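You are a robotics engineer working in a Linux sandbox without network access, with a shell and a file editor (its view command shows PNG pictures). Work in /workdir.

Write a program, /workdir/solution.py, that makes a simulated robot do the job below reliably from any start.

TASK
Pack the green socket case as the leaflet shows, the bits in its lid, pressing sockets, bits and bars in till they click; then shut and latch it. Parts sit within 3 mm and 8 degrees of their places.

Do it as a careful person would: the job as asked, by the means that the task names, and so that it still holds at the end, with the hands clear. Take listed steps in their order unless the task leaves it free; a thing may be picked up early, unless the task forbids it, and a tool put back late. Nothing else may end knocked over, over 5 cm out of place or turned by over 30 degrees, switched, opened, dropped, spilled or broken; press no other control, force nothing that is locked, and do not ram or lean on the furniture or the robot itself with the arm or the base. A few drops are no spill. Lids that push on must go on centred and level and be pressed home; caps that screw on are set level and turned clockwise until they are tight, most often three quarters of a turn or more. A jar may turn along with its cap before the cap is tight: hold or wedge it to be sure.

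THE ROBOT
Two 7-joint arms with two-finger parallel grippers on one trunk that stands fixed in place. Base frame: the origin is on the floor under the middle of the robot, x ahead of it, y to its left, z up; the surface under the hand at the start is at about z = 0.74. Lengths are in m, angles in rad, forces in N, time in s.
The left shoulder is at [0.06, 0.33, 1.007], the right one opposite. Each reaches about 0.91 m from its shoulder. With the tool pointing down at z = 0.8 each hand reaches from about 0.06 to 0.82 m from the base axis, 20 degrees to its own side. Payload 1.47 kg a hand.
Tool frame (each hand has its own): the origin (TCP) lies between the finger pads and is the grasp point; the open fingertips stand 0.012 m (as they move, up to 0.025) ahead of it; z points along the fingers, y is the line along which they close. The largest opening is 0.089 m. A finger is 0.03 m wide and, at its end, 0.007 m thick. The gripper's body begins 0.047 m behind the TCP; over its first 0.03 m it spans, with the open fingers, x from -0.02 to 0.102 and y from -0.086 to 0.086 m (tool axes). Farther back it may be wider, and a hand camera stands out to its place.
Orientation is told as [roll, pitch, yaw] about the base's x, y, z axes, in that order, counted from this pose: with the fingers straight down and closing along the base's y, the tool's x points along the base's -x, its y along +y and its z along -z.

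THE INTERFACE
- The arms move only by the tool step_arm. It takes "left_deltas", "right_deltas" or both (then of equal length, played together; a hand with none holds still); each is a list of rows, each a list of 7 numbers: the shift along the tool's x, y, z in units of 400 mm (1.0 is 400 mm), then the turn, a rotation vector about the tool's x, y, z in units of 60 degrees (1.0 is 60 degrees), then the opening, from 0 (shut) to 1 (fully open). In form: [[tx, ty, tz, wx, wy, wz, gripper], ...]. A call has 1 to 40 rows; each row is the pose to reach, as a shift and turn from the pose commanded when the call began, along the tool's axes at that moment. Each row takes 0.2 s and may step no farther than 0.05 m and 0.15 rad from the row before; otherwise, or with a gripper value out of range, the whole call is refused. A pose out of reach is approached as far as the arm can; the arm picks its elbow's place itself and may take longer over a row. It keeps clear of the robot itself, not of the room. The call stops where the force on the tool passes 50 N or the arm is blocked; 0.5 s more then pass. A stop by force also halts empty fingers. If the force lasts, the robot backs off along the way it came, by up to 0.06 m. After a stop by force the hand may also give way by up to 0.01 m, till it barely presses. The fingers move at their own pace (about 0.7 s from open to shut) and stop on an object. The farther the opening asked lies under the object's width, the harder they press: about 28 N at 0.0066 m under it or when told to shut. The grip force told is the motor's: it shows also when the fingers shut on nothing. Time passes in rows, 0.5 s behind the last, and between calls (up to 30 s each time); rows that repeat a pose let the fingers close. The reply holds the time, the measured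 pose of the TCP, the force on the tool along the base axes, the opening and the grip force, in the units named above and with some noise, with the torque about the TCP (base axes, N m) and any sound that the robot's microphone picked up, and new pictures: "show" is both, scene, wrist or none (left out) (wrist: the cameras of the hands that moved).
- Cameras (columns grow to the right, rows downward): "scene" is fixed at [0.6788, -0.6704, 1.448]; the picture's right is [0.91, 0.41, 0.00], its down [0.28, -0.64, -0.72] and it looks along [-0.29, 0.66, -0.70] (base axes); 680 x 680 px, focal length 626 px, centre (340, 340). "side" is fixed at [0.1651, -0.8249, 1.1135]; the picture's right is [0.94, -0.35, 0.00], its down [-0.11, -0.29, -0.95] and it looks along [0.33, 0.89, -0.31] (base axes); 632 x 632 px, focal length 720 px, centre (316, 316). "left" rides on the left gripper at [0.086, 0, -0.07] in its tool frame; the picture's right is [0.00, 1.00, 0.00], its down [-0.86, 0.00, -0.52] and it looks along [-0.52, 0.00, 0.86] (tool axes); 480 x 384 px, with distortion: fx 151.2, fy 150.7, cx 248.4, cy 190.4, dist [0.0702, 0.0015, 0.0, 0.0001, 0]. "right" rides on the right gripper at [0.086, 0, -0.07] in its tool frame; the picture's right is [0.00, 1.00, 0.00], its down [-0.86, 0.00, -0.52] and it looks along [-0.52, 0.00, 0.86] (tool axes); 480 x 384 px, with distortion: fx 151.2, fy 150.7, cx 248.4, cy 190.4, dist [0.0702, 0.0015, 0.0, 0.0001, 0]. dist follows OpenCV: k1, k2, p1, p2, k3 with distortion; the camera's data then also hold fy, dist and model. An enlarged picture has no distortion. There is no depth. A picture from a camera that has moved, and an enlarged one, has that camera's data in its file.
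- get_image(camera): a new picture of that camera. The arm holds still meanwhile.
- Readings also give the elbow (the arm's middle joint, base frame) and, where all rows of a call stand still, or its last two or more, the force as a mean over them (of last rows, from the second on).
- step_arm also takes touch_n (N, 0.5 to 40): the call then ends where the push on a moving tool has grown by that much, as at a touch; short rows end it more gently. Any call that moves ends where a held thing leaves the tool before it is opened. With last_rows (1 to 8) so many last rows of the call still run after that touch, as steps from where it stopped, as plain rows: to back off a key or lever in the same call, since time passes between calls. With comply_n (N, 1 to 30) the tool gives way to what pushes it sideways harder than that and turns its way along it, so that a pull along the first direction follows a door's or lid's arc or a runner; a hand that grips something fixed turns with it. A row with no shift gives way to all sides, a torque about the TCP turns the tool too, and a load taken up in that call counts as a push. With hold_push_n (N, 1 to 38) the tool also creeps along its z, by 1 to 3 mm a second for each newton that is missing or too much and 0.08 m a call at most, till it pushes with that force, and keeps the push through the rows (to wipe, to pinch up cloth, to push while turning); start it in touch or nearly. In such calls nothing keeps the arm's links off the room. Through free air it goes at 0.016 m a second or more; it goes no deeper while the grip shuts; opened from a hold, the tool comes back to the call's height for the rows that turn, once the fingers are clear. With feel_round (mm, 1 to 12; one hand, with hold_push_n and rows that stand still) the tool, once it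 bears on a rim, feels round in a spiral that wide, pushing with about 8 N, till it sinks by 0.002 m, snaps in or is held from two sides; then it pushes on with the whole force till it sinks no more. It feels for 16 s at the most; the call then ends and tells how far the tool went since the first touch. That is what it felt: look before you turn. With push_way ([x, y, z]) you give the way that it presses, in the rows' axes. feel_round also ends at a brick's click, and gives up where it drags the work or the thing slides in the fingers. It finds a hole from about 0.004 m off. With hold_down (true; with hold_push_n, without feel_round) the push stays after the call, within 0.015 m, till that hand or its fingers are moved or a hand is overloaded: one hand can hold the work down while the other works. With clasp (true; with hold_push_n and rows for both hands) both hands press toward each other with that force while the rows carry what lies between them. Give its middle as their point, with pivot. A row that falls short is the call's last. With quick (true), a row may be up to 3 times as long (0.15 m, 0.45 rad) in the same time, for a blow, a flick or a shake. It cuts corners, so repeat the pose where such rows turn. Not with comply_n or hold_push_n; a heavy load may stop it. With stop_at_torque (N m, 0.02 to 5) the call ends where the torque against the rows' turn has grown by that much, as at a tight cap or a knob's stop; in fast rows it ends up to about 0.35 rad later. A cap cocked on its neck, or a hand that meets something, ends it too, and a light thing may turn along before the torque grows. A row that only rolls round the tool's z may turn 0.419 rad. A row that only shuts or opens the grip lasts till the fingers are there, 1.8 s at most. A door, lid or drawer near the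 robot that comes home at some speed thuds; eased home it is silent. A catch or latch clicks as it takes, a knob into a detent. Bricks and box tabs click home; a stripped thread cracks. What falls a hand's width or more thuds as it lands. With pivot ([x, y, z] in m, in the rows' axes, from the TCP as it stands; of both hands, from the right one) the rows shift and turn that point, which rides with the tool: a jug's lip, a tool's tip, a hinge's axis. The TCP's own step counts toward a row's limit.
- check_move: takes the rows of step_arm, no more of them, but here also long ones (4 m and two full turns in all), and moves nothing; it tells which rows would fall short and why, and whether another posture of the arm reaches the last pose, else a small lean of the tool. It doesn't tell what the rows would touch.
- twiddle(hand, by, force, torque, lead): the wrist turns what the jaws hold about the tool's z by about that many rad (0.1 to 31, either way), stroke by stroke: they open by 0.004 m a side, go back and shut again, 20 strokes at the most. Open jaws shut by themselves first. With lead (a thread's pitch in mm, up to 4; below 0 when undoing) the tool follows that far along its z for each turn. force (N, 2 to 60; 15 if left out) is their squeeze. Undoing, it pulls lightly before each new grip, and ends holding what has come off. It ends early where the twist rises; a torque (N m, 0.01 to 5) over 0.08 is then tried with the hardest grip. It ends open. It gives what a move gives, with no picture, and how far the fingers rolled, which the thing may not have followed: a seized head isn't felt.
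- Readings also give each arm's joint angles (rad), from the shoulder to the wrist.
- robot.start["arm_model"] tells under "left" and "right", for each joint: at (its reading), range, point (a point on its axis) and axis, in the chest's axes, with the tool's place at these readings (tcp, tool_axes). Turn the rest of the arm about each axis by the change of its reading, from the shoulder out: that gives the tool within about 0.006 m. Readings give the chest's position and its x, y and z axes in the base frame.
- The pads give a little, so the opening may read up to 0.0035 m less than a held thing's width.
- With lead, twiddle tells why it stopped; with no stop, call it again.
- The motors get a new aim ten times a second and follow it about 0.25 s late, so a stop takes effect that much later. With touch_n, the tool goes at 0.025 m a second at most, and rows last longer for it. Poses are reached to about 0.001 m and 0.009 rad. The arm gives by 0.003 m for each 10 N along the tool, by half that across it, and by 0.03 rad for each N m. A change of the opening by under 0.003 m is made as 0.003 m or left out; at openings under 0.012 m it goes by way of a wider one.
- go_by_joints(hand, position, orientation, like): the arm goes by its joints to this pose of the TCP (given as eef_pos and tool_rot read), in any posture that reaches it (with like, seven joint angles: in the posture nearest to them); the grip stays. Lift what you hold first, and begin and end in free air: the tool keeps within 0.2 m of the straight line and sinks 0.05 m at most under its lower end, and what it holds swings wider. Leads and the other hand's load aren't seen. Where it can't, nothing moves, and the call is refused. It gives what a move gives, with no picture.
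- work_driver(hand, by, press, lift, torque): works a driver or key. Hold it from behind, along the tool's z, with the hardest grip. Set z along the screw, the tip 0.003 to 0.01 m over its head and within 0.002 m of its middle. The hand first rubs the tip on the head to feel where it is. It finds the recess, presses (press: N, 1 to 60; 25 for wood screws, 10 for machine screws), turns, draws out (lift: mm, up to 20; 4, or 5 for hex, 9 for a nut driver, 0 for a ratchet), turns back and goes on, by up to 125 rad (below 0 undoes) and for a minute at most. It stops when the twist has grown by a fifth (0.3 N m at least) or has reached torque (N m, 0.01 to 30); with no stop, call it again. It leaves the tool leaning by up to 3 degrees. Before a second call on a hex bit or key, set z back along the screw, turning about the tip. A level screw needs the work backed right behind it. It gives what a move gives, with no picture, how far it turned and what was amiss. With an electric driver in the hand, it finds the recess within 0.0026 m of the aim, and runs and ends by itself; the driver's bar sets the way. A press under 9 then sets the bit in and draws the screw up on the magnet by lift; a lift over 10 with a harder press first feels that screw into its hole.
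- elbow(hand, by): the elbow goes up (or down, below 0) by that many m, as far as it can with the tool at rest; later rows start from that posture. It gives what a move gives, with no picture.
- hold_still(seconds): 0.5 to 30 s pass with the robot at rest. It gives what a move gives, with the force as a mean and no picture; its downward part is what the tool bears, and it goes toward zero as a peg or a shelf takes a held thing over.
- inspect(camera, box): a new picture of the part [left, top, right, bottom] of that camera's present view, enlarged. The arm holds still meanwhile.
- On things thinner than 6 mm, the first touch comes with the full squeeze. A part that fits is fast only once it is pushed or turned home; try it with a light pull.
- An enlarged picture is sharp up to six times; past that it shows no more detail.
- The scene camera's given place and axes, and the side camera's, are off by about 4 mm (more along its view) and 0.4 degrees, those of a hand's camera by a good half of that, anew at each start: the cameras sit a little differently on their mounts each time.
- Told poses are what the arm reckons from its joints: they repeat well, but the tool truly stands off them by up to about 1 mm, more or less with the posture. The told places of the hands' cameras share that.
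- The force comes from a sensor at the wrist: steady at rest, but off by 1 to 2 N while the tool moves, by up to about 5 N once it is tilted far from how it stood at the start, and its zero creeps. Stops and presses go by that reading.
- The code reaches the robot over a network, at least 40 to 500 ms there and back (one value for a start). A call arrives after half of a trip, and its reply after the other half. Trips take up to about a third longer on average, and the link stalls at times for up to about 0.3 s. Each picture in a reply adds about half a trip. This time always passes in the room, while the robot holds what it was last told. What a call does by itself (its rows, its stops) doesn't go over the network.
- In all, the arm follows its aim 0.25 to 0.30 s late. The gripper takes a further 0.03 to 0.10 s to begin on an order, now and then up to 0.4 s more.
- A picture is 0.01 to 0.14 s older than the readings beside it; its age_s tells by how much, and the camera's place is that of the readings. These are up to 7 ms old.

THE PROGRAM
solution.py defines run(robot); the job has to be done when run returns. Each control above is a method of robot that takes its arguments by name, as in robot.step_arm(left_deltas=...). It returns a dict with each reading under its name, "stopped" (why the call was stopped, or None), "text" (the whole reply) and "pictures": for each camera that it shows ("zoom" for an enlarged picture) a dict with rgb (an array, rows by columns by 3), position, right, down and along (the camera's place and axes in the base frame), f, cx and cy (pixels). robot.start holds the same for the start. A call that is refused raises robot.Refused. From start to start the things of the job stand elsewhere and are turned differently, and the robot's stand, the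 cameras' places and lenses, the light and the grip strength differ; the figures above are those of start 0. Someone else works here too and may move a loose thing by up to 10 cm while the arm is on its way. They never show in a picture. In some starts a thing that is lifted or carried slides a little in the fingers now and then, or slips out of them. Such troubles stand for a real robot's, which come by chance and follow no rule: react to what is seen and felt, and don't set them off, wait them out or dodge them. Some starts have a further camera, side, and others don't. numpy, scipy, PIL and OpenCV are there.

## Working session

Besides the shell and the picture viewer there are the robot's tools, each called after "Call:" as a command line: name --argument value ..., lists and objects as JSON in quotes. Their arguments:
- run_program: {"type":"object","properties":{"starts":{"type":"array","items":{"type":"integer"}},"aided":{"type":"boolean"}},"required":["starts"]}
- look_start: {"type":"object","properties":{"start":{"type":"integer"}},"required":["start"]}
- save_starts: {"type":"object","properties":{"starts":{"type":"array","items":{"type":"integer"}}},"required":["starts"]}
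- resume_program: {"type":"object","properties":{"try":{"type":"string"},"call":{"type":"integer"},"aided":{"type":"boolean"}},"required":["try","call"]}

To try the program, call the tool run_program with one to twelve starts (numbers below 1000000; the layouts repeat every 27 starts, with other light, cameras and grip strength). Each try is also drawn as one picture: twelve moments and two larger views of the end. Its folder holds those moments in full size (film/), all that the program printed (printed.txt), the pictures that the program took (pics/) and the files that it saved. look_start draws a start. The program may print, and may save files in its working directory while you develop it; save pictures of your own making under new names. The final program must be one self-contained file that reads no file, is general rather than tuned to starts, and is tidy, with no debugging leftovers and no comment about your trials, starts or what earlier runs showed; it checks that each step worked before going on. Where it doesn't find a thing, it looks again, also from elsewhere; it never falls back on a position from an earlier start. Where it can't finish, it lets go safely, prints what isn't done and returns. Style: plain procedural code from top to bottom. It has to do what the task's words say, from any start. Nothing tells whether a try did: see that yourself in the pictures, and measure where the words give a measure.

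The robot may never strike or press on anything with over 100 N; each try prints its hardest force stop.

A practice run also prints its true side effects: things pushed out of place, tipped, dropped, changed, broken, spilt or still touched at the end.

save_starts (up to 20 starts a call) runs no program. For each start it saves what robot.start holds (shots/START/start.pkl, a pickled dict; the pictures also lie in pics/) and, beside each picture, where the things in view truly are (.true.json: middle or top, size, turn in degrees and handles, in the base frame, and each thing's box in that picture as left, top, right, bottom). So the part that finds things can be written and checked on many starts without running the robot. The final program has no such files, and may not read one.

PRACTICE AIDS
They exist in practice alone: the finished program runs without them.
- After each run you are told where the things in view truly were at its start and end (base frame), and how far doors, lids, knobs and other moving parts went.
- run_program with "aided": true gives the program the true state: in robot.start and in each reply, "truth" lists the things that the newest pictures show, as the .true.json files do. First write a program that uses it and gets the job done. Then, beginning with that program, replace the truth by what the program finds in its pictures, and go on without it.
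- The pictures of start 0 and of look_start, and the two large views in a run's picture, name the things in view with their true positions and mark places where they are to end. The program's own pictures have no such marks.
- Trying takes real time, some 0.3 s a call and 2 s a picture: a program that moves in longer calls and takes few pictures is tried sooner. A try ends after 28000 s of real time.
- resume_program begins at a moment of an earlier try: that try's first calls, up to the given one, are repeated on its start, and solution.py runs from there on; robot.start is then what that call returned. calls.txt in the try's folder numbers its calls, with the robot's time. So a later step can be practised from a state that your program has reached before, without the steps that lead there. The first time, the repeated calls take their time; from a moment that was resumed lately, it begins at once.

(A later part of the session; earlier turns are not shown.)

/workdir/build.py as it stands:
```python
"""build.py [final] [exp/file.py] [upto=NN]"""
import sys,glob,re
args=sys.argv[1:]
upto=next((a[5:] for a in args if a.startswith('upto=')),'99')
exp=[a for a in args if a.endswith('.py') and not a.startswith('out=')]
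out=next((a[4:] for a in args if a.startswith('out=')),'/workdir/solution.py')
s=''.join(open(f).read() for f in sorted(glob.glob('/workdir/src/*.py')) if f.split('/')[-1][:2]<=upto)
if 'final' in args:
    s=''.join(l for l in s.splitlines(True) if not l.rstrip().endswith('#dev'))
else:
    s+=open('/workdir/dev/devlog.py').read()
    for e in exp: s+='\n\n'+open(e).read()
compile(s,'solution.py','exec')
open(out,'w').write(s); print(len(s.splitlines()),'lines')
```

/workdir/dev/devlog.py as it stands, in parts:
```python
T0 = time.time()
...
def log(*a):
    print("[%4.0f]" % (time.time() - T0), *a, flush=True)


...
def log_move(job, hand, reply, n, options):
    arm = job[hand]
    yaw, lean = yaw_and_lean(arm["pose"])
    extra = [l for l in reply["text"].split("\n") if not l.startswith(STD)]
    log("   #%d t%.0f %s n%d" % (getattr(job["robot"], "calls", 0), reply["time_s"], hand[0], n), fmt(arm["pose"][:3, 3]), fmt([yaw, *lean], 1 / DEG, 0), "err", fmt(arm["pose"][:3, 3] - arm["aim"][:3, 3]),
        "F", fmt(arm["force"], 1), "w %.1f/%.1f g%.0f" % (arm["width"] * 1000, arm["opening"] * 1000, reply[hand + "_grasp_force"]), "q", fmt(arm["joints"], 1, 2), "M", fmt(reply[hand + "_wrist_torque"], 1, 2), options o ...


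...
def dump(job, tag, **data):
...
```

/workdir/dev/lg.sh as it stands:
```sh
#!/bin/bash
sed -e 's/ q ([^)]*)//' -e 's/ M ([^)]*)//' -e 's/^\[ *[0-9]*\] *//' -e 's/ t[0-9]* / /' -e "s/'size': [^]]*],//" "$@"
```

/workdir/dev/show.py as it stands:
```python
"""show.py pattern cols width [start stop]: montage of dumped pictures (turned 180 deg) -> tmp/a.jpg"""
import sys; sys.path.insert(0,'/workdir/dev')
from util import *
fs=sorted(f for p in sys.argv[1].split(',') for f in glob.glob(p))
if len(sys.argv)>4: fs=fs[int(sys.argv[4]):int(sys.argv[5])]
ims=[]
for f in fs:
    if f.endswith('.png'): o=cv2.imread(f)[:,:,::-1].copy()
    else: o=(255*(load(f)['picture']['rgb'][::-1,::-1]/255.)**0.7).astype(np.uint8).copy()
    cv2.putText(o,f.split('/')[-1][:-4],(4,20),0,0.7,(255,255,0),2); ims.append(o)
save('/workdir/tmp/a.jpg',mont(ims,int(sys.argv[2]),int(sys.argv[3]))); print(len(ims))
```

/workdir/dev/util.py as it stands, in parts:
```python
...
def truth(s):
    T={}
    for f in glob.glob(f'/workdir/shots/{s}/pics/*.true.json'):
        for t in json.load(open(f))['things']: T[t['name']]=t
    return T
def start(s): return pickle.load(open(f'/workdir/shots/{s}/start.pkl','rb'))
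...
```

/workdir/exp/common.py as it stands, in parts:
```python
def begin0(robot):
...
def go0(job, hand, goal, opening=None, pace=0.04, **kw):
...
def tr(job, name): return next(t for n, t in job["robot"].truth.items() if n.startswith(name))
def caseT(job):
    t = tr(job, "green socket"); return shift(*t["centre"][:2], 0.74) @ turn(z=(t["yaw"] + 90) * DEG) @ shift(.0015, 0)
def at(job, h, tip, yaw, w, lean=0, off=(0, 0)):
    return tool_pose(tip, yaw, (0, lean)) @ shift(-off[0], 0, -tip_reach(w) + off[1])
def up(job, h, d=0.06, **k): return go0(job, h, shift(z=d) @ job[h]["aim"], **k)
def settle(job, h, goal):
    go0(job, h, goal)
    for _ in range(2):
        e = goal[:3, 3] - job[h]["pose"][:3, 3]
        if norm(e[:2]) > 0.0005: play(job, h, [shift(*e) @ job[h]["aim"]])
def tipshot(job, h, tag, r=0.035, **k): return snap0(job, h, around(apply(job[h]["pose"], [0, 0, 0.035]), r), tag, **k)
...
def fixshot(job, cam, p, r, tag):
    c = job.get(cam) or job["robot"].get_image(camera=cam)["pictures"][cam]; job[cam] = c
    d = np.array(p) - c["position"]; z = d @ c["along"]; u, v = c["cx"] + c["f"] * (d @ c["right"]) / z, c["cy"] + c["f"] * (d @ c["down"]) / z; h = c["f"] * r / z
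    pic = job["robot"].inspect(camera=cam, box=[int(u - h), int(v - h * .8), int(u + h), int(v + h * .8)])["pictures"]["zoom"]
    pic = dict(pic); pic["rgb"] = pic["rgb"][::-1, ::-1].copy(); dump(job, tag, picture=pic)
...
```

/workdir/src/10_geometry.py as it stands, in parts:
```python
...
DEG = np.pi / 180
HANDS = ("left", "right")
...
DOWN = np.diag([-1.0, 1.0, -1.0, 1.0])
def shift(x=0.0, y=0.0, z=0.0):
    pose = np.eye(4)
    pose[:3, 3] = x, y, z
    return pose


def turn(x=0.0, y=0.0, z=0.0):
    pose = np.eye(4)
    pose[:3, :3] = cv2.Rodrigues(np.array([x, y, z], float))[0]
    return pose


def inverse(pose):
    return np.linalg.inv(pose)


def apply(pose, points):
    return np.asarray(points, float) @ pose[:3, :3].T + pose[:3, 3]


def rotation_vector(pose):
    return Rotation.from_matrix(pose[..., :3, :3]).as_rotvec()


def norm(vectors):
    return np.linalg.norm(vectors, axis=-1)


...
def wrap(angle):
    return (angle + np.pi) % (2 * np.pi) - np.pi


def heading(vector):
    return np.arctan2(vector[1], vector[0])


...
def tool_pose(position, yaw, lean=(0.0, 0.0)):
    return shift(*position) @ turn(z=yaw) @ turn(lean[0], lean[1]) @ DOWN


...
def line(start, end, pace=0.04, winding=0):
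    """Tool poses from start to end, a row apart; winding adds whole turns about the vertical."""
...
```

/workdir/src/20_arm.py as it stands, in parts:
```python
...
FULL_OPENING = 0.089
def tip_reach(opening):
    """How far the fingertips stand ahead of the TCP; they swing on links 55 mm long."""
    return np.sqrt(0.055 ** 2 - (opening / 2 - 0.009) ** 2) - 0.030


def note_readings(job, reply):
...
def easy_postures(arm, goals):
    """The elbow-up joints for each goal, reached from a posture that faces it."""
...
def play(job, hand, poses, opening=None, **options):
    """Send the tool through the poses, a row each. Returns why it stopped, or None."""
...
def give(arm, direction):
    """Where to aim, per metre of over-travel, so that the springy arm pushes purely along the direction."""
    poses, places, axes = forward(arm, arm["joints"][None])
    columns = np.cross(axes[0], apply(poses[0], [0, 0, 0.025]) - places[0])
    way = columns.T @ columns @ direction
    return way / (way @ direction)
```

View /workdir/tmp/a.jpg

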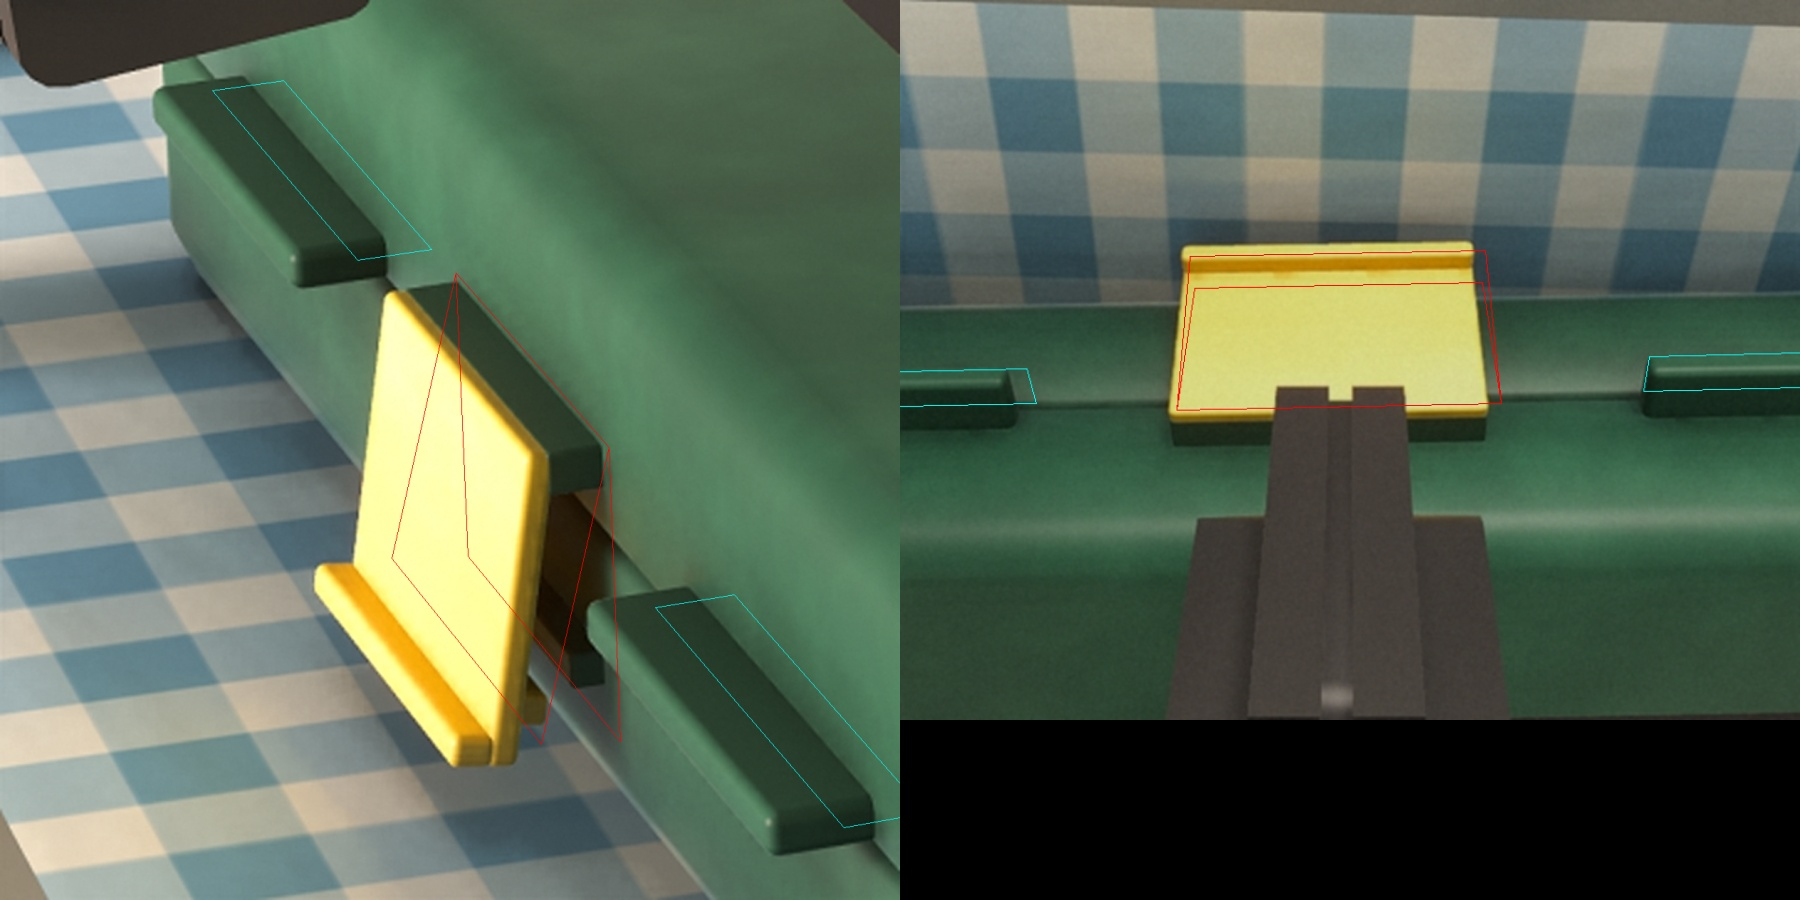

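```bash
cd /workdir && cat > exp/latch2.py <<'E'
def both(job, poses, **k):
    rows = {}
    for h in HANDS:
        c = inverse(job[h]["aim"]) @ poses[h]; job[h]["aim"] = poses[h]
        rows[h + "_deltas"] = [[*map(float, c[:3, 3] / 0.4), *map(float, rotation_vector(c) / (60 * DEG)), job[h]["opening"] / FULL_OPENING]] * 2
    r = job["robot"].step_arm(**rows, **k); note_readings(job, r); job["heard"] = r["text"]
    for h in HANDS: log_move(job, h, r, 2, k)
def run(robot):
    job = begin0(robot); robot = job["robot"]
    robot.get_image(camera="scene"); C = caseT(job); yaw = heading(C[:, 0])
    h = "left"; job[h]["opening"] = 0
    P = at(job, h, apply(C, [-0.092 - 0.016, 0, 0.002]), yaw, 0)
    go0(job, h, shift(-0.004, 0, 0.05) @ P); go0(job, h, shift(-0.004, 0, 0.004) @ P, pace=0.01); go0(job, h, P, pace=0.002)
    for i in range(18):
        poses = {}
        for hh, s in (("left", 1), ("right", -1)):
            d = s * C[:3, 0]; f = job[hh]["force"]; lat = f - d * (f @ d)
            w = d + 0.7 * (give(job[hh], d) - d) if -f @ d > 3 else d
            poses[hh] = shift(*(lat * 0.0002 + w * 0.002)) @ job[hh]["aim"]
        both(job, poses)
        if "heard" in job["heard"] or norm(job[h]["force"]) > 40: break
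    fixshot(job, "side", apply(C, [-.085, 0, .025]), 0.04, "end")
    both(job, {hh: shift(*(s * 0.004 * C[:3, 0])) @ job[hh]["pose"] for hh, s in (("left", -1), ("right", 1))})
    up(job, h); up(job, "right"); tipshot(job, h, "w", 0.05); fixshot(job, "side", apply(C, [-.085, 0, .025]), 0.04, "end")
    log(tr(job, "green socket"))
E
python3 build.py exp/common.py exp/latch2.py
```

```text
358 lines
```

Call:
resume_program --try "011_start0" --call 267 --aided true

```text
start 0: the program ran to its end; ended at 284 s after 20 calls; force stops 0; side effects: none; picture: runs/012_start0/film.png
truly, at the start (base frame, m): green socket case middle [0.447, 0.04, 0.753], turned -88.0 degrees; large ratchet middle [0.607, -0.206, 0.753], turned -93.0 degrees; ten millimetre socket middle [0.329, 0.154, 0.748], turned 67.0 degrees; eleven millimetre socket middle [0.393, 0.301, 0.749], turned -73.0 degrees; twelve millimetre socket middle [0.674, 0.356, 0.749], turned 118.0 degrees; thirteen millimetre socket middle [0.468, 0.422, 0.75], turned 18.0 degrees; fourteen millimetre socket middle [0.717, 0.12, 0.75], turned -100.0 degrees; fifteen millimetre socket middle [0.544, 0.35, 0.751], turned -51.0 degrees; seventeen millimetre socket middle [0.443, 0.289, 0.752], turned -118.0 degrees; nineteen millimetre socket middle [0.36, 0.247, 0.755], turned 79.0 degrees; red bit socket middle [0.437, -0.341, 0.749], turned 49.0 degrees; orange bit socket middle [0.481, -0.194, 0.749], turned -36.0 degrees; yellow bit socket middle [0.348, -0.167, 0.749], turned 112.0 degrees; green bit socket middle [0.532, -0.361, 0.749], turned 130.0 degrees; blue bit socket middle [0.458, -0.256, 0.749], turned 56.0 degrees; purple bit socket middle [0.375, -0.347, 0.749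], turned -4.0 degrees
truly, at the end (base frame, m): green socket case middle [0.439, 0.037, 0.753], turned -87.0 degrees; large ratchet middle [0.607, -0.206, 0.753], turned -93.0 degrees; ten millimetre socket middle [0.311, 0.159, 0.749], turned 162.0 degrees; eleven millimetre socket middle [0.393, 0.301, 0.749], turned -73.0 degrees; twelve millimetre socket middle [0.674, 0.356, 0.749], turned 118.0 degrees; thirteen millimetre socket middle [0.468, 0.422, 0.75], turned 18.0 degrees; fourteen millimetre socket middle [0.717, 0.12, 0.75], turned -100.0 degrees; fifteen millimetre socket middle [0.544, 0.35, 0.751], turned -51.0 degrees; seventeen millimetre socket middle [0.443, 0.289, 0.752], turned -118.0 degrees; nineteen millimetre socket middle [0.36, 0.247, 0.755], turned 79.0 degrees; red bit socket middle [0.437, -0.341, 0.749], turned 49.0 degrees; green bit socket middle [0.532, -0.361, 0.749], turned 130.0 degrees; purple bit socket middle [0.375, -0.347, 0.749], turned -4.0 degrees; white bit socket middle [0.39, -0.276, 0.749], turned -149.0 degrees; long extension bar middle [0.681, 0.31, 0.747], turned -177.0 degrees; short extension bar middle [0.551, -0.241, 0.747], turned -101.0 degrees
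truly, parts that move: yellow latch turns from 0 (shut) to 70 (open) degrees: -0 at the start, -0 to -0 on the way, -0 at the end
49 -2.22) M (-0.13 0.19 0.01)  stops so far: 1, the hardest at 93 N
[  71]    #10 t276 r n2 (533.4 41.9 771.3) (-177 -0 0) err (10.5 -2.7 4.8) F (17.7 0.7 1.4) w 60.0/60.0 g0 q (0.26 0.75 0.50 1.65 -0.45 0.85 0.89) M (-0.06 0.37 0.10)  stops so far: 1, the hardest at 93 N
[  72]    #11 t277 l n2 (339.5 32.3 765.3) (2 1 1) err (-10.1 0.2 -4.2) F (-17.3 -1.5 -1.1) w 0.0/0.0 g22 q (0.58 0.21 0.22 2.46 -0.09 0.50 -2.22) M (-0.12 0.26 0.02)  stops so far: 1, the hardest at 93 N
[  72]    #11 t277 r n2 (533.3 41.9 771.5) (-177 -0 0) err (12.5 -3.2 5.4) F (19.6 0.6 1.9) w 60.0/60.0 g0 q (0.26 0.75 0.50 1.65 -0.45 0.85 0.89) M (-0.07 0.41 0.12)  stops so far: 1, the hardest at 93 N
[  74]    #12 t278 l n2 (340.0 32.4 765.3) (2 1 1) err (-11.6 0.4 -4.7) F (-19.6 -0.5 0.2) w 0.0/0.0 g22 q (0.58 0.22 0.22 2.45 -0.09 0.50 -2.22) M (-0.11 0.29 0.06)  stops so far: 1, the hardest at 93 N
[  74]    #12 t278 r n2 (532.9 41.8 772.3) (-177 -0 0) err (14.1 -3.7 6.6) F (22.5 1.1 3.0) w 60.0/60.0 g0 q (0.26 0.75 0.50 1.65 -0.45 0.85 0.89) M (-0.13 0.49 0.17)  stops so far: 1, the hardest at 93 N
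[  75]    #13 t279 l n2 (341.2 32.5 764.7) (2 1 1) err (-12.4 0.4 -6.0) F (-20.2 -0.5 -1.8) w 0.0/0.0 g22 q (0.58 0.22 0.22 2.45 -0.09 0.50 -2.23) M (-0.14 0.29 0.05)  heard: click | stops so far: 1, the hardest at 93 N
[  75]    #13 t279 r n2 (531.7 41.6 771.8) (-177 -0 0) err (14.9 -4.4 6.2) F (23.3 -0.5 2.5) w 60.0/60.0 g0 q (0.26 0.75 0.50 1.66 -0.45 0.85 0.90) M (-0.11 0.50 0.17)  heard: click | stops so far: 1, the hardest at 93 N
[  78]    #16 t281 l n2 (337.7 32.3 764.8) (2 1 1) err (0.5 0.0 0.1) F (0.6 0.4 1.4) w 0.0/0.0 g21 q (0.58 0.21 0.23 2.46 -0.09 0.50 -2.23) M (-0.12 -0.06 0.00)  stops so far: 1, the hardest at 93 N
[  78]    #16 t281 r n2 (534.8 41.6 772.0) (-177 -0 0) err (-0.9 -0.2 0.2) F (0.3 -0.2 -0.1) w 60.0/60.0 g0 q (0.26 0.76 0.49 1.64 -0.44 0.85 0.89) M (0.04 0.03 0.00)  stops so far: 1, the hardest at 93 N
[  79]    #17 t282 l n2 (337.1 33.0 824.4) (2 1 1) err (-0.1 0.7 -0.3) F (0.0 0.4 -0.1) w 0.0/0.0 g20 q (0.56 0.05 0.26 2.44 -0.01 0.68 -2.27) M (-0.04 -0.01 0.00)  stops so far: 1, the hardest at 93 N
[  79]    #18 t284 r n2 (535.0 42.3 831.8) (-177 -0 0) err (-0.7 0.5 -0.0) F (0.4 -0.3 -0.3) w 60.0/60.0 g0 q (0.22 0.67 0.56 1.61 -0.41 0.97 0.87) M (0.03 0.05 -0.01)  stops so far: 1, the hardest at 93 N
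[  80] {'name': 'green socket case', 'centre': [0.439, 0.037, 0.753], 'size': [0.272, 0.153, 0.027], 'yaw': -87.0, 'tilt': 0, 'foot_top_z': [0.74, 0.767]}
```

```bash
cd /workdir && R=runs/012_start0; timeout 60 python3 dev/show.py "$R/d*.pkl" 3 480
```

```text
3
```

View /workdir/tmp/a.jpg

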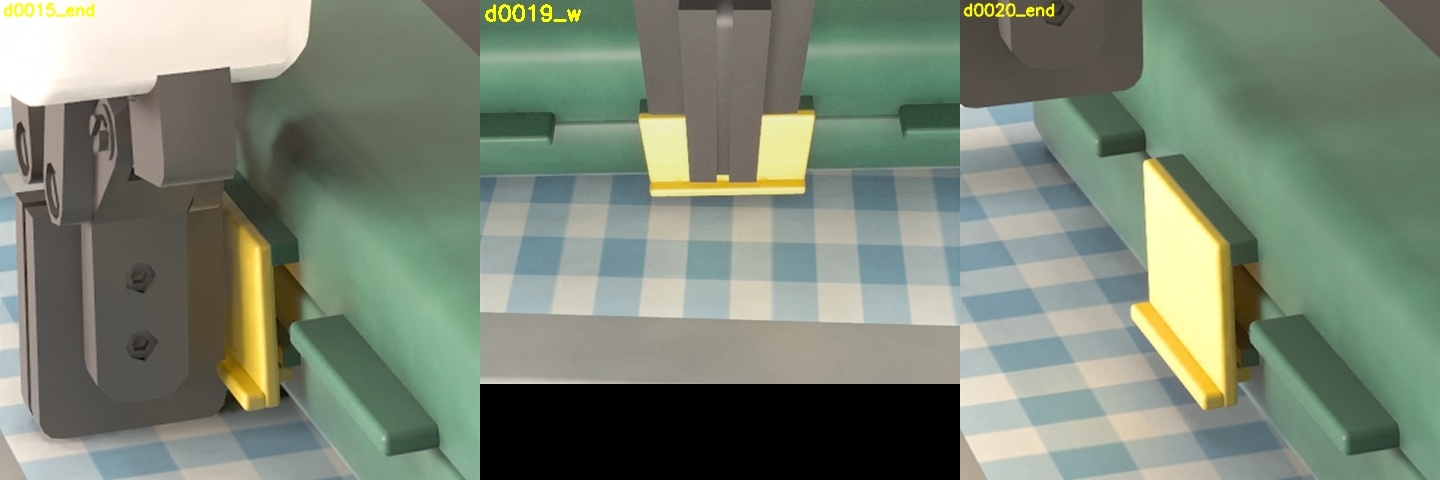

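```bash
cd /workdir
cat > exp/lid2.py <<'E'
def run(robot):
    job = begin0(robot); robot = job["robot"]
    robot.get_image(camera="scene"); C = caseT(job)
    go0(job, "right", tool_pose([0.33, -0.45, 1.0], -2.0))
    h = "left"
    def flap(lid, fold): return C @ shift(0.078, 0, 0.027) @ turn(y=-lid * DEG) @ shift(0.158, 0, -0.0045) @ turn(y=-fold * DEG)
    def tool(p, roll, w, depth, side): return shift(*p) @ turn(z=heading(C[:, 0])) @ turn(y=-roll * DEG) @ shift(side, 0, tip_reach(w) - depth) @ tool_pose([0, 0, 0], np.pi / 2)
    def shot(tag): fixshot(job, "side", apply(job[h]["pose"], [0, 0, .02]), 0.055, tag)
    w = 0.048
    lift = lambda fold, press=0.002: tool(apply(flap(0, fold), [0.0275, 0, -0.0055]), 0, w, 0.013, -w / 2 - press)
    go0(job, h, shift(z=0.06) @ lift(20, -0.003), w); settle(job, h, lift(20, -0.003)); shot("down")
    play(job, h, [lift(20, 0), lift(20)]); play(job, h, [lift(f) for f in range(25, 41, 5)]); shot("f40"); play(job, h, [lift(f, 0.002 * (75 - f) / 35) for f in range(45, 76, 5)]); shot("f75")
    def swing(lid): 
        fold = np.interp(lid, [0, 140], [75, 5]); roll = np.interp(lid, [0, 140], [-8, 52])
        return tool(apply(flap(lid, fold), [0.025, 0, 0]), roll, 0.01, 0.010, 0)
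    go0(job, h, swing(0), pace=0.01); play(job, h, [job[h]["aim"]], 0.0); shot("pinch"); tipshot(job, h, "w", 0.05)
    for a in range(0, 140, 20):
        play(job, h, [swing(a + b) for b in (4, 8, 12, 16, 20, 20)])
        if a in (20, 60, 100, 120): shot("s%d" % (a + 20)); log(tr(job, "green socket"))
    def lower(lid): return tool(apply(flap(lid, -3), [0.025, 0, 0.0045]), 52, 0.022, 0.010, 0.011)
    play(job, h, [swing(140)], 0.014); play(job, h, line(swing(140), lower(140), 0.002), 0.022); shot("fork")
    for a in range(140, 180, 10):
        play(job, h, [lower(a + b) for b in (2, 4, 6, 8, 10, 10)], touch_n=10); shot("l%d" % (a + 10))
    play(job, h, [lower(181)]); go0(job, h, job[h]["aim"] @ shift(z=-0.03), pace=0.005); shot("out")
    log(tr(job, "green socket"))
E
python3 build.py exp/common.py exp/lid2.py
```

```text
358 lines
```

Call:
resume_program --try "008_start0" --call 182 --aided true

```text
start 0: the program ran to its end; ended at 228 s after 42 calls; force stops 0; side effects: none; picture: runs/013_start0/film.png
truly, at the start (base frame, m): green socket case middle [0.447, 0.04, 0.753], turned -88.0 degrees; large ratchet middle [0.607, -0.206, 0.753], turned -93.0 degrees; ten millimetre socket middle [0.329, 0.154, 0.748], turned 67.0 degrees; eleven millimetre socket middle [0.393, 0.301, 0.749], turned -73.0 degrees; twelve millimetre socket middle [0.674, 0.356, 0.749], turned 118.0 degrees; thirteen millimetre socket middle [0.468, 0.422, 0.75], turned 18.0 degrees; fourteen millimetre socket middle [0.717, 0.12, 0.75], turned -100.0 degrees; fifteen millimetre socket middle [0.544, 0.35, 0.751], turned -51.0 degrees; seventeen millimetre socket middle [0.443, 0.289, 0.752], turned -118.0 degrees; nineteen millimetre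 socket middle [0.36, 0.247, 0.755], turned 79.0 degrees; red bit socket middle [0.437, -0.341, 0.749], turned 49.0 degrees; orange bit socket middle [0.481, -0.194, 0.749], turned -36.0 degrees; yellow bit socket middle [0.348, -0.167, 0.749], turned 112.0 degrees; green bit socket middle [0.532, -0.361, 0.749], turned 130.0 degrees; blue bit socket middle [0.458, -0.256, 0.749], turned 56.0 degrees; purple bit socket middle [0.375, -0.347, 0.749], turned -4.0 degrees
truly, at the end (base frame, m): green socket case middle [0.449, 0.039, 0.753], turned -88.0 degrees; large ratchet middle [0.607, -0.206, 0.753], turned -93.0 degrees; ten millimetre socket middle [0.329, 0.154, 0.748], turned 67.0 degrees; eleven millimetre socket middle [0.393, 0.301, 0.749], turned -73.0 degrees; twelve millimetre socket middle [0.674, 0.356, 0.749], turned 118.0 degrees; thirteen millimetre socket middle [0.468, 0.422, 0.75], turned 18.0 degrees; fourteen millimetre socket middle [0.717, 0.12, 0.75], turned -100.0 degrees; fifteen millimetre socket middle [0.544, 0.35, 0.751], turned -51.0 degrees; seventeen millimetre socket middle [0.443, 0.289, 0.752], turned -118.0 degrees; nineteen millimetre socket middle [0.36, 0.247, 0.755], turned 79.0 degrees; red bit socket middle [0.437, -0.341, 0.749], turned 49.0 degrees; orange bit socket middle [0.484, 0.103, 0.754], turned 95.0 degrees; yellow bit socket middle [0.449, 0.074, 0.777], turned 93.0 degrees; green bit socket middle [0.532, -0.361, 0.749], turned 130.0 degrees; blue bit socket middle [0.452, 0.004, 0.777], turned 93.0 degrees; purple bit socket middle [0.375, -0.347, 0.749], turned -4.0 degrees
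9, 0.753], 'size': [0.272, 0.153, 0.027], 'yaw': -88.0, 'tilt': 0, 'foot_top_z': [0.74, 0.767]}
[  36]    #24 t208 l n6 (481.7 42.8 957.2) (92 -34 -0) err (1.1 1.6 1.2) F (-0.6 4.8 2.5) w 9.5/0.0 g28 q (0.64 -0.08 0.05 2.33 -0.77 0.56 -0.24) M (0.02 -0.08 -0.13)  
[  39]    #25 t210 l n6 (424.0 40.7 935.7) (92 -43 -0) err (0.5 1.5 1.2) F (-2.2 3.4 2.6) w 9.5/0.0 g28 q (0.65 -0.19 0.17 2.51 -1.13 0.58 0.20) M (0.03 -0.08 -0.05)  
[  40] {'name': 'green socket case', 'centre': [0.449, 0.039, 0.753], 'size': [0.272, 0.153, 0.027], 'yaw': -88.0, 'tilt': 0, 'foot_top_z': [0.74, 0.767]}
[  43]    #27 t212 l n6 (375.7 38.6 895.8) (92 -52 -0) err (-0.5 1.1 0.3) F (-3.9 3.5 1.9) w 9.5/0.0 g28 q (0.68 -0.16 0.32 2.62 -1.42 0.71 0.65) M (0.01 -0.02 -0.01)  
[  44] {'name': 'green socket case', 'centre': [0.449, 0.039, 0.753], 'size': [0.272, 0.153, 0.027], 'yaw': -88.0, 'tilt': 0, 'foot_top_z': [0.74, 0.767]}
[  46]    #29 t214 l n1 (375.7 39.0 896.1) (92 -52 0) err (-0.5 1.5 0.6) F (-1.1 -0.2 -0.8) w 14.4/14.0 g0 q (0.68 -0.17 0.32 2.63 -1.42 0.70 0.65) M (-0.03 -0.05 -0.05)  
[  49]    #30 t216 l n6 (383.5 37.9 903.8) (92 -52 0) err (1.5 0.2 0.2) F (-1.0 0.9 -0.9) w 21.7/22.0 g0 q (0.67 -0.17 0.30 2.61 -1.41 0.69 0.61) M (-0.02 -0.03 -0.05)  
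[  52]    #32 t218 l n6 (364.9 37.1 877.7) (92 -52 0) err (1.4 0.0 0.1) F (-0.4 0.2 -1.3) w 21.7/22.0 g0 q (0.69 -0.12 0.34 2.64 -1.46 0.73 0.73) M (-0.06 -0.03 -0.07) {'touch_n': 10} 
[  56]    #34 t220 l n6 (351.1 36.7 848.7) (92 -52 0) err (1.3 0.1 -0.1) F (-0.3 0.0 -1.1) w 21.7/22.0 g0 q (0.71 -0.04 0.38 2.65 -1.52 0.77 0.86) M (-0.03 -0.01 -0.05) {'touch_n': 10} 
[  59]    #36 t223 l n6 (342.6 36.4 817.8) (92 -52 0) err (1.2 0.1 -0.2) F (-0.6 1.0 -1.7) w 21.7/22.0 g1 q (0.72 0.07 0.39 2.63 -1.61 0.82 0.99) M (-0.02 -0.05 -0.03) {'touch_n': 10} 
[  63]    #38 t225 l n6 (339.7 35.9 786.4) (92 -52 0) err (1.4 -0.3 0.2) F (0.0 0.3 -0.2) w 21.7/22.0 g0 q (0.73 0.19 0.39 2.61 -1.70 0.87 1.10) M (-0.02 -0.03 -0.03) {'touch_n': 10} heard: thud
[  64]    #40 t226 l n1 (339.8 35.9 783.2) (92 -52 0) err (1.4 -0.3 0.2) F (-0.1 0.3 -0.2) w 21.7/22.0 g0 q (0.74 0.20 0.39 2.61 -1.70 0.88 1.11) M (-0.03 -0.03 -0.03)  
[  65]    #41 t228 l n6 (316.6 35.2 801.5) (92 -52 0) err (1.9 -0.2 0.0) F (-0.2 0.5 -0.1) w 21.7/22.0 g0 q (0.77 0.10 0.43 2.65 -1.59 0.87 1.06) M (-0.04 -0.03 -0.05)  
[  66] {'name': 'green socket case', 'centre': [0.449, 0.039, 0.753], 'size': [0.272, 0.153, 0.027], 'yaw': -88.0, 'tilt': 0, 'foot_top_z': [0.74, 0.767]}
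```

```bash
cd /workdir && R=runs/013_start0; sed -e 's/ q ([^)]*)//' $R/printed.txt | head -14 | cut -c1-170; timeout 60 python3 dev/show.py "$R/d*.pkl" 5 380
```

```text
[   3]    #2 t182 r n14 (329.1 -448.8 1001.2) (-115 0 0) err (-0.9 1.2 1.2) F (0.2 0.1 -0.2) w 0.0/0.0 g20 M (-0.01 -0.01 0.00)  
[   6]    #3 t186 l n14 (692.3 51.1 836.9) (92 0 0) err (1.2 2.6 0.2) F (0.1 0.5 -0.1) w 47.9/48.0 g0 M (-0.06 0.00 -0.01)  
[   7]    #4 t188 l n2 (692.6 50.2 776.0) (92 0 0) err (1.5 1.7 -0.7) F (-0.2 0.3 0.0) w 47.9/48.0 g0 M (-0.04 -0.02 -0.01)  
[   7]    #5 t189 l n1 (690.6 48.3 776.4) (92 0 0) err (1.1 1.5 -0.9) F (0.0 0.5 -0.1) w 47.9/48.0 g0 M (-0.07 0.00 -0.01)  
[   8]    #6 t190 l n1 (691.6 48.7 777.3) (92 0 0) err (1.6 1.6 -0.3) F (0.1 0.6 -0.1) w 47.9/48.0 g0 M (-0.07 0.03 0.00)  
[  10]    #9 t191 l n2 (687.4 50.1 776.7) (92 0 0) err (1.3 1.8 0.0) F (0.3 0.0 0.0) w 47.9/48.0 g1 M (-0.02 -0.02 -0.01)  
[  12]    #10 t192 l n4 (684.5 49.7 785.2) (92 0 0) err (1.5 1.5 -0.7) F (0.2 0.8 0.0) w 47.9/48.0 g0 M (-0.08 -0.02 0.00)  
[  15]    #12 t195 l n7 (674.2 49.9 796.8) (92 0 0) err (1.4 2.0 -0.8) F (-0.1 0.4 -0.1) w 47.9/48.0 g0 M (-0.06 -0.03 -0.01)  
[  17]    #14 t196 l n3 (691.9 51.4 800.4) (92 8 -0) err (-1.0 2.8 -1.0) F (-0.2 0.5 0.0) w 47.9/48.0 g0 M (-0.05 -0.03 0.01)  
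[  19]    #15 t198 l n1 (691.8 51.3 800.7) (92 8 -0) err (-1.1 2.7 -0.7) F (-0.7 0.5 -0.1) w 9.5/0.0 g28 M (-0.06 0.00 -0.07)  
[  24]    #18 t200 l n6 (680.6 49.5 856.4) (92 -0 -0) err (2.2 1.4 -0.2) F (1.0 -0.6 -1.3) w 9.5/0.0 g28 M (0.02 -0.08 -0.05)  
[  26]    #19 t202 l n6 (648.2 49.2 905.0) (92 -9 -0) err (2.4 2.3 0.3) F (2.1 1.4 -0.5) w 9.5/0.0 g28 M (0.05 -0.11 -0.05)  
[  27] {'name': 'green socket case', 'centre': [0.449, 0.039, 0.753], 'size': [0.272, 0.153, 0.027], 'yaw': -88.0, 'tilt': 0, 'foot_top_z': [0.74, 0.767]}
[  30]    #21 t204 l n6 (600.2 47.4 940.4) (92 -18 -0) err (1.9 2.1 0.5) F (2.0 2.1 0.9) w 9.5/0.0 g28 M (0.11 -0.12 -0.11)  
15
```

View /workdir/tmp/a.jpg

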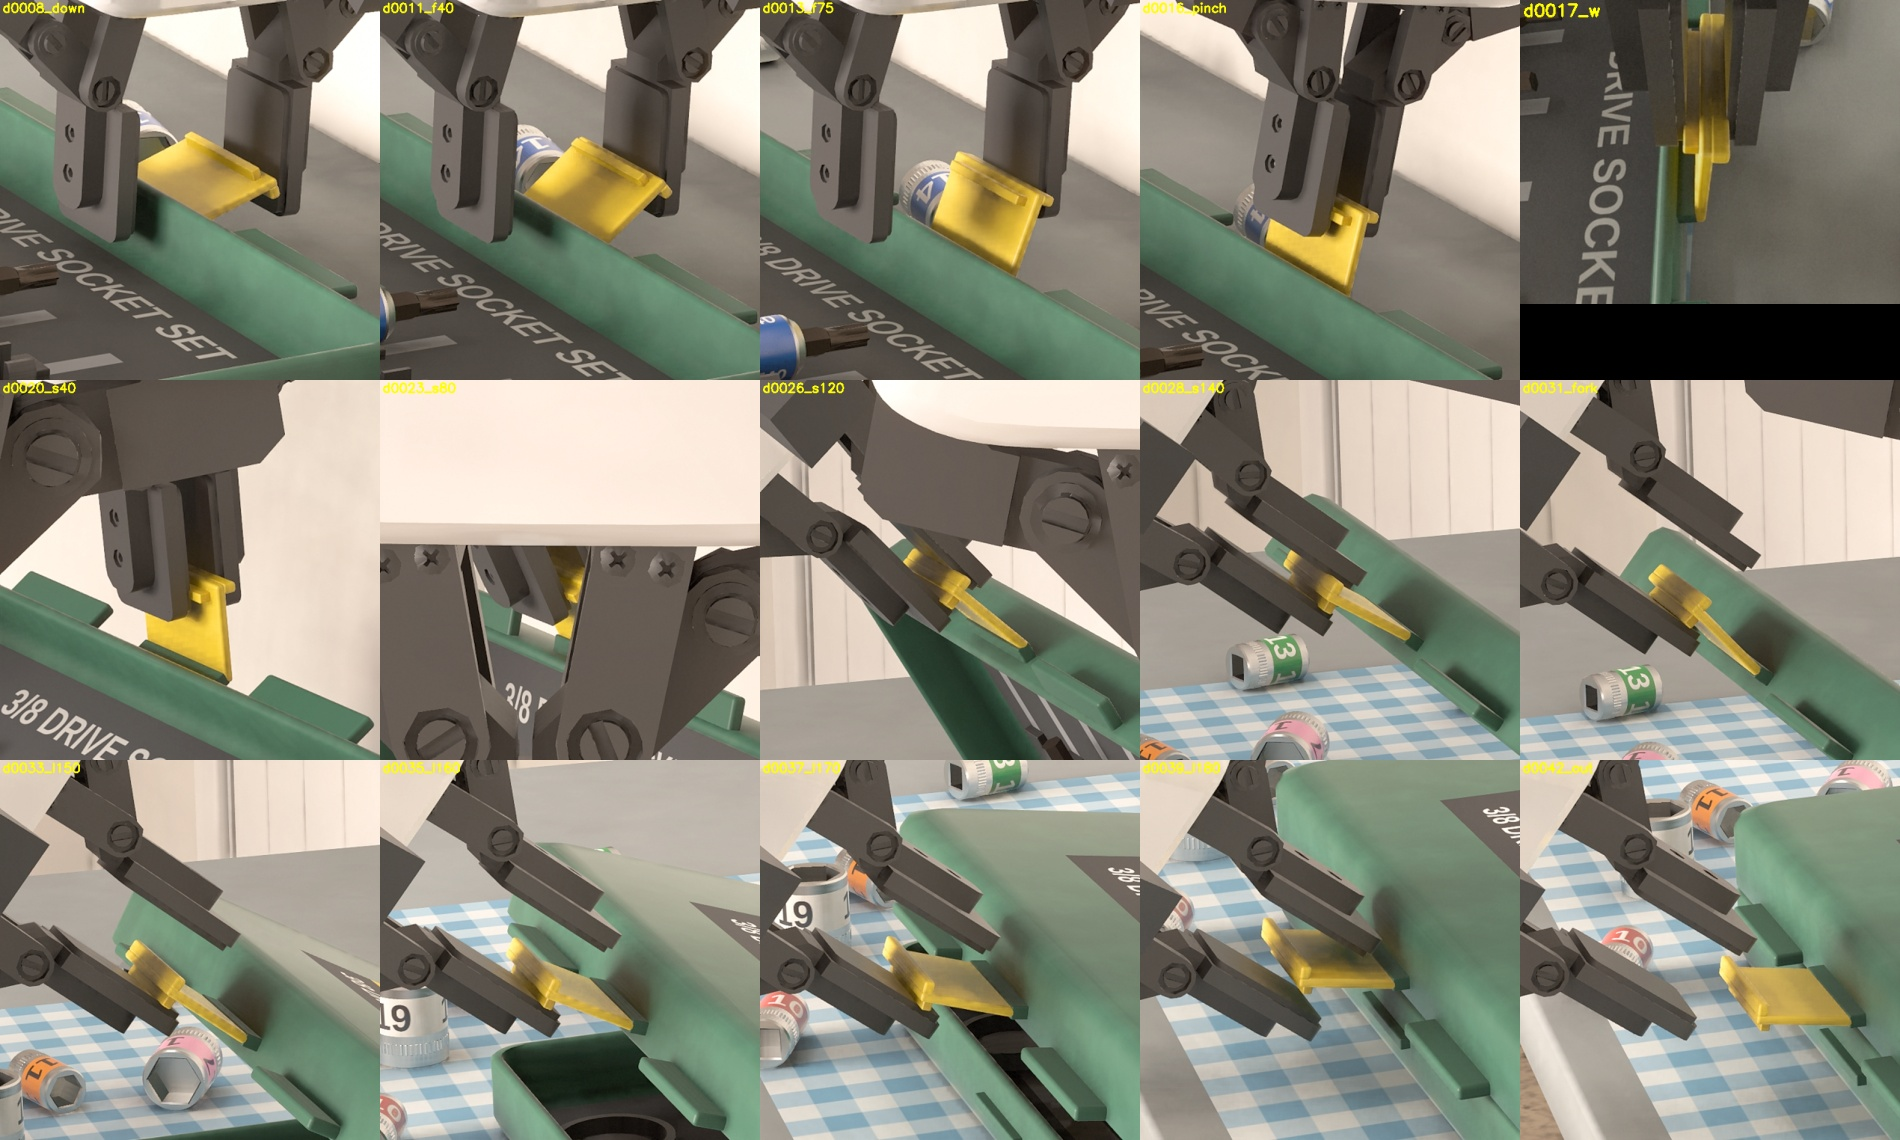

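```bash
cd /workdir
cat > src/30_pictures.py <<'E'


# ---------------------------------------------------------------- pictures

def camera_pose(picture):
    pose = shift(*picture["position"])
    pose[:3, :3] = np.stack([picture["right"], picture["down"], picture["along"]], 1)
    return pose


def ring(centre, radius, count=12):
    angles = np.arange(count) * 2 * np.pi / count
    return np.asarray(centre) + radius * np.stack([np.cos(angles), np.sin(angles), 0 * angles], 1)


def photograph(job, hand, points):
    """An enlarged picture of the points, taken by the hand's camera."""
    arm = job[hand]
    lens = arm["lens"]
    seen = apply(inverse(arm["pose"] @ arm["mount"]), points)
    flat = np.clip(seen[:, :2] / np.maximum(seen[:, 2:], 0.02), -2, 2)
    square = (flat ** 2).sum(1, keepdims=True)
    flat *= 1 + lens["dist"][0] * square + lens["dist"][1] * square ** 2
    pixels = flat * [lens["f"], lens["fy"]] + [lens["cx"], lens["cy"]]
    size = np.array(lens["rgb"].shape[1::-1])
    half = size / 2 * np.clip((np.ptp(pixels, axis=0) / size).max(), 1 / 6, 0.8)
    middle = np.clip((pixels.min(0) + pixels.max(0)) / 2, half, size - half)
    box = [int(round(side)) for side in (*(middle - half), *(middle + half))]
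    picture = job["robot"].inspect(camera=hand, box=box)["pictures"]["zoom"]
    return {"rgb": np.asarray(picture["rgb"]), "f": picture["f"], "centre": np.array([picture["cx"], picture["cy"]]),
            "camera": shift(*arm["pose"][:3, :3] @ arm["mount_error"]) @ camera_pose(picture),
            "hand": hand, "tool": arm["pose"], "width": arm["width"], "white": arm["white"], "cloth": arm["cloth"]}
E
cat > exp/survey0.py <<'E'
def run(robot):
    job = begin0(robot); robot = job["robot"]
    for h in HANDS:
        p = robot.start["pictures"][h]
        job[h].update(lens=p, mount=inverse(job[h]["pose"]) @ camera_pose(p), mount_error=np.zeros(3), white=None, cloth=None)
    def joints(h, T):
        q = easy_postures(job[h], T[None])[0][0]
        r = robot.go_by_joints(hand=h, position=T[:3, 3].tolist(), orientation=Rotation.from_matrix((T @ DOWN)[:3, :3]).as_euler("xyz").tolist(), like=q.tolist())
        note_readings(job, r); job[h]["aim"] = T; log_move(job, h, r, 0, {})
    views, fingers, close = [], [], []
    rng = np.random.default_rng(int(job["left"]["pose"][0, 3] * 1e5))
    go0(job, "right", tool_pose([0.3, -0.5, 1.03], -np.pi / 2))
    for h, s in (("left", 1), ("right", -1)):
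        for y in (0.14, 0.42)[::s]:
            T = tool_pose([0.52, s * y, 1.02], s * np.pi / 2, (0, 10 * DEG)); T[1, 3] += s * y - (T @ job[h]["mount"])[1, 3]
            go0(job, h, T, 0.06)
            for x in (0.33, 0.55, 0.77):
                for dy in (-0.07, 0.07):
                    views.append(photograph(job, h, [[x + a, s * y + dy + b, 0.74] for a in (-0.125, 0.125) for b in (-0.085, 0.085)]))
            fingers.append(photograph(job, h, apply(job[h]["pose"], [[0.016, a, 0.03] for a in (-0.046, 0.046)] + [[-0.016, 0, -0.01]])))
        names = [n for n, t in robot.truth.items() if "case" not in n and t["centre"][1] * s > 0 and t["centre"][0] < 0.6]
        for n in rng.permutation(names)[:3]:
            t = robot.truth[n]; yaw = (t["yaw"] + (90 if "bit" in n else 0)) * DEG
            if abs(wrap(yaw - s * 2)) > np.pi / 2: yaw += np.pi
            go0(job, h, tool_pose([*t["centre"][:2], 0.84], yaw), 0.04)
            close.append(dict(photograph(job, h, ring(t["centre"], 0.05)), name=str(n), truth=dict(robot.truth)))
            fingers.append(photograph(job, h, apply(job[h]["pose"], [[0.016, a, 0.03] for a in (-0.036, 0.036)] + [[-0.016, 0, -0.01]])))
        C = caseT(job); p = apply(C, [0.047 if s > 0 else 0.156, s * 0.06, 0.005])
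        go0(job, h, tool_pose([*p[:2], 0.84], heading(C[:, 0]) + (np.pi / 2 if s > 0 else 0)), 0.02)
        close.append(dict(photograph(job, h, ring(p, 0.09)), name="case", truth=dict(robot.truth)))
        if s > 0: go0(job, h, shift(z=0.1) @ job[h]["aim"]); joints(h, tool_pose([0.3, 0.5, 1.03], 2.5))
    dump(job, "survey", views=views, fingers=fingers, close=close, truth=robot.truth)
    print("\n" * 3000, time.time() - T0)
E
python3 build.py exp/common.py exp/survey0.py
```

```text
398 lines
```

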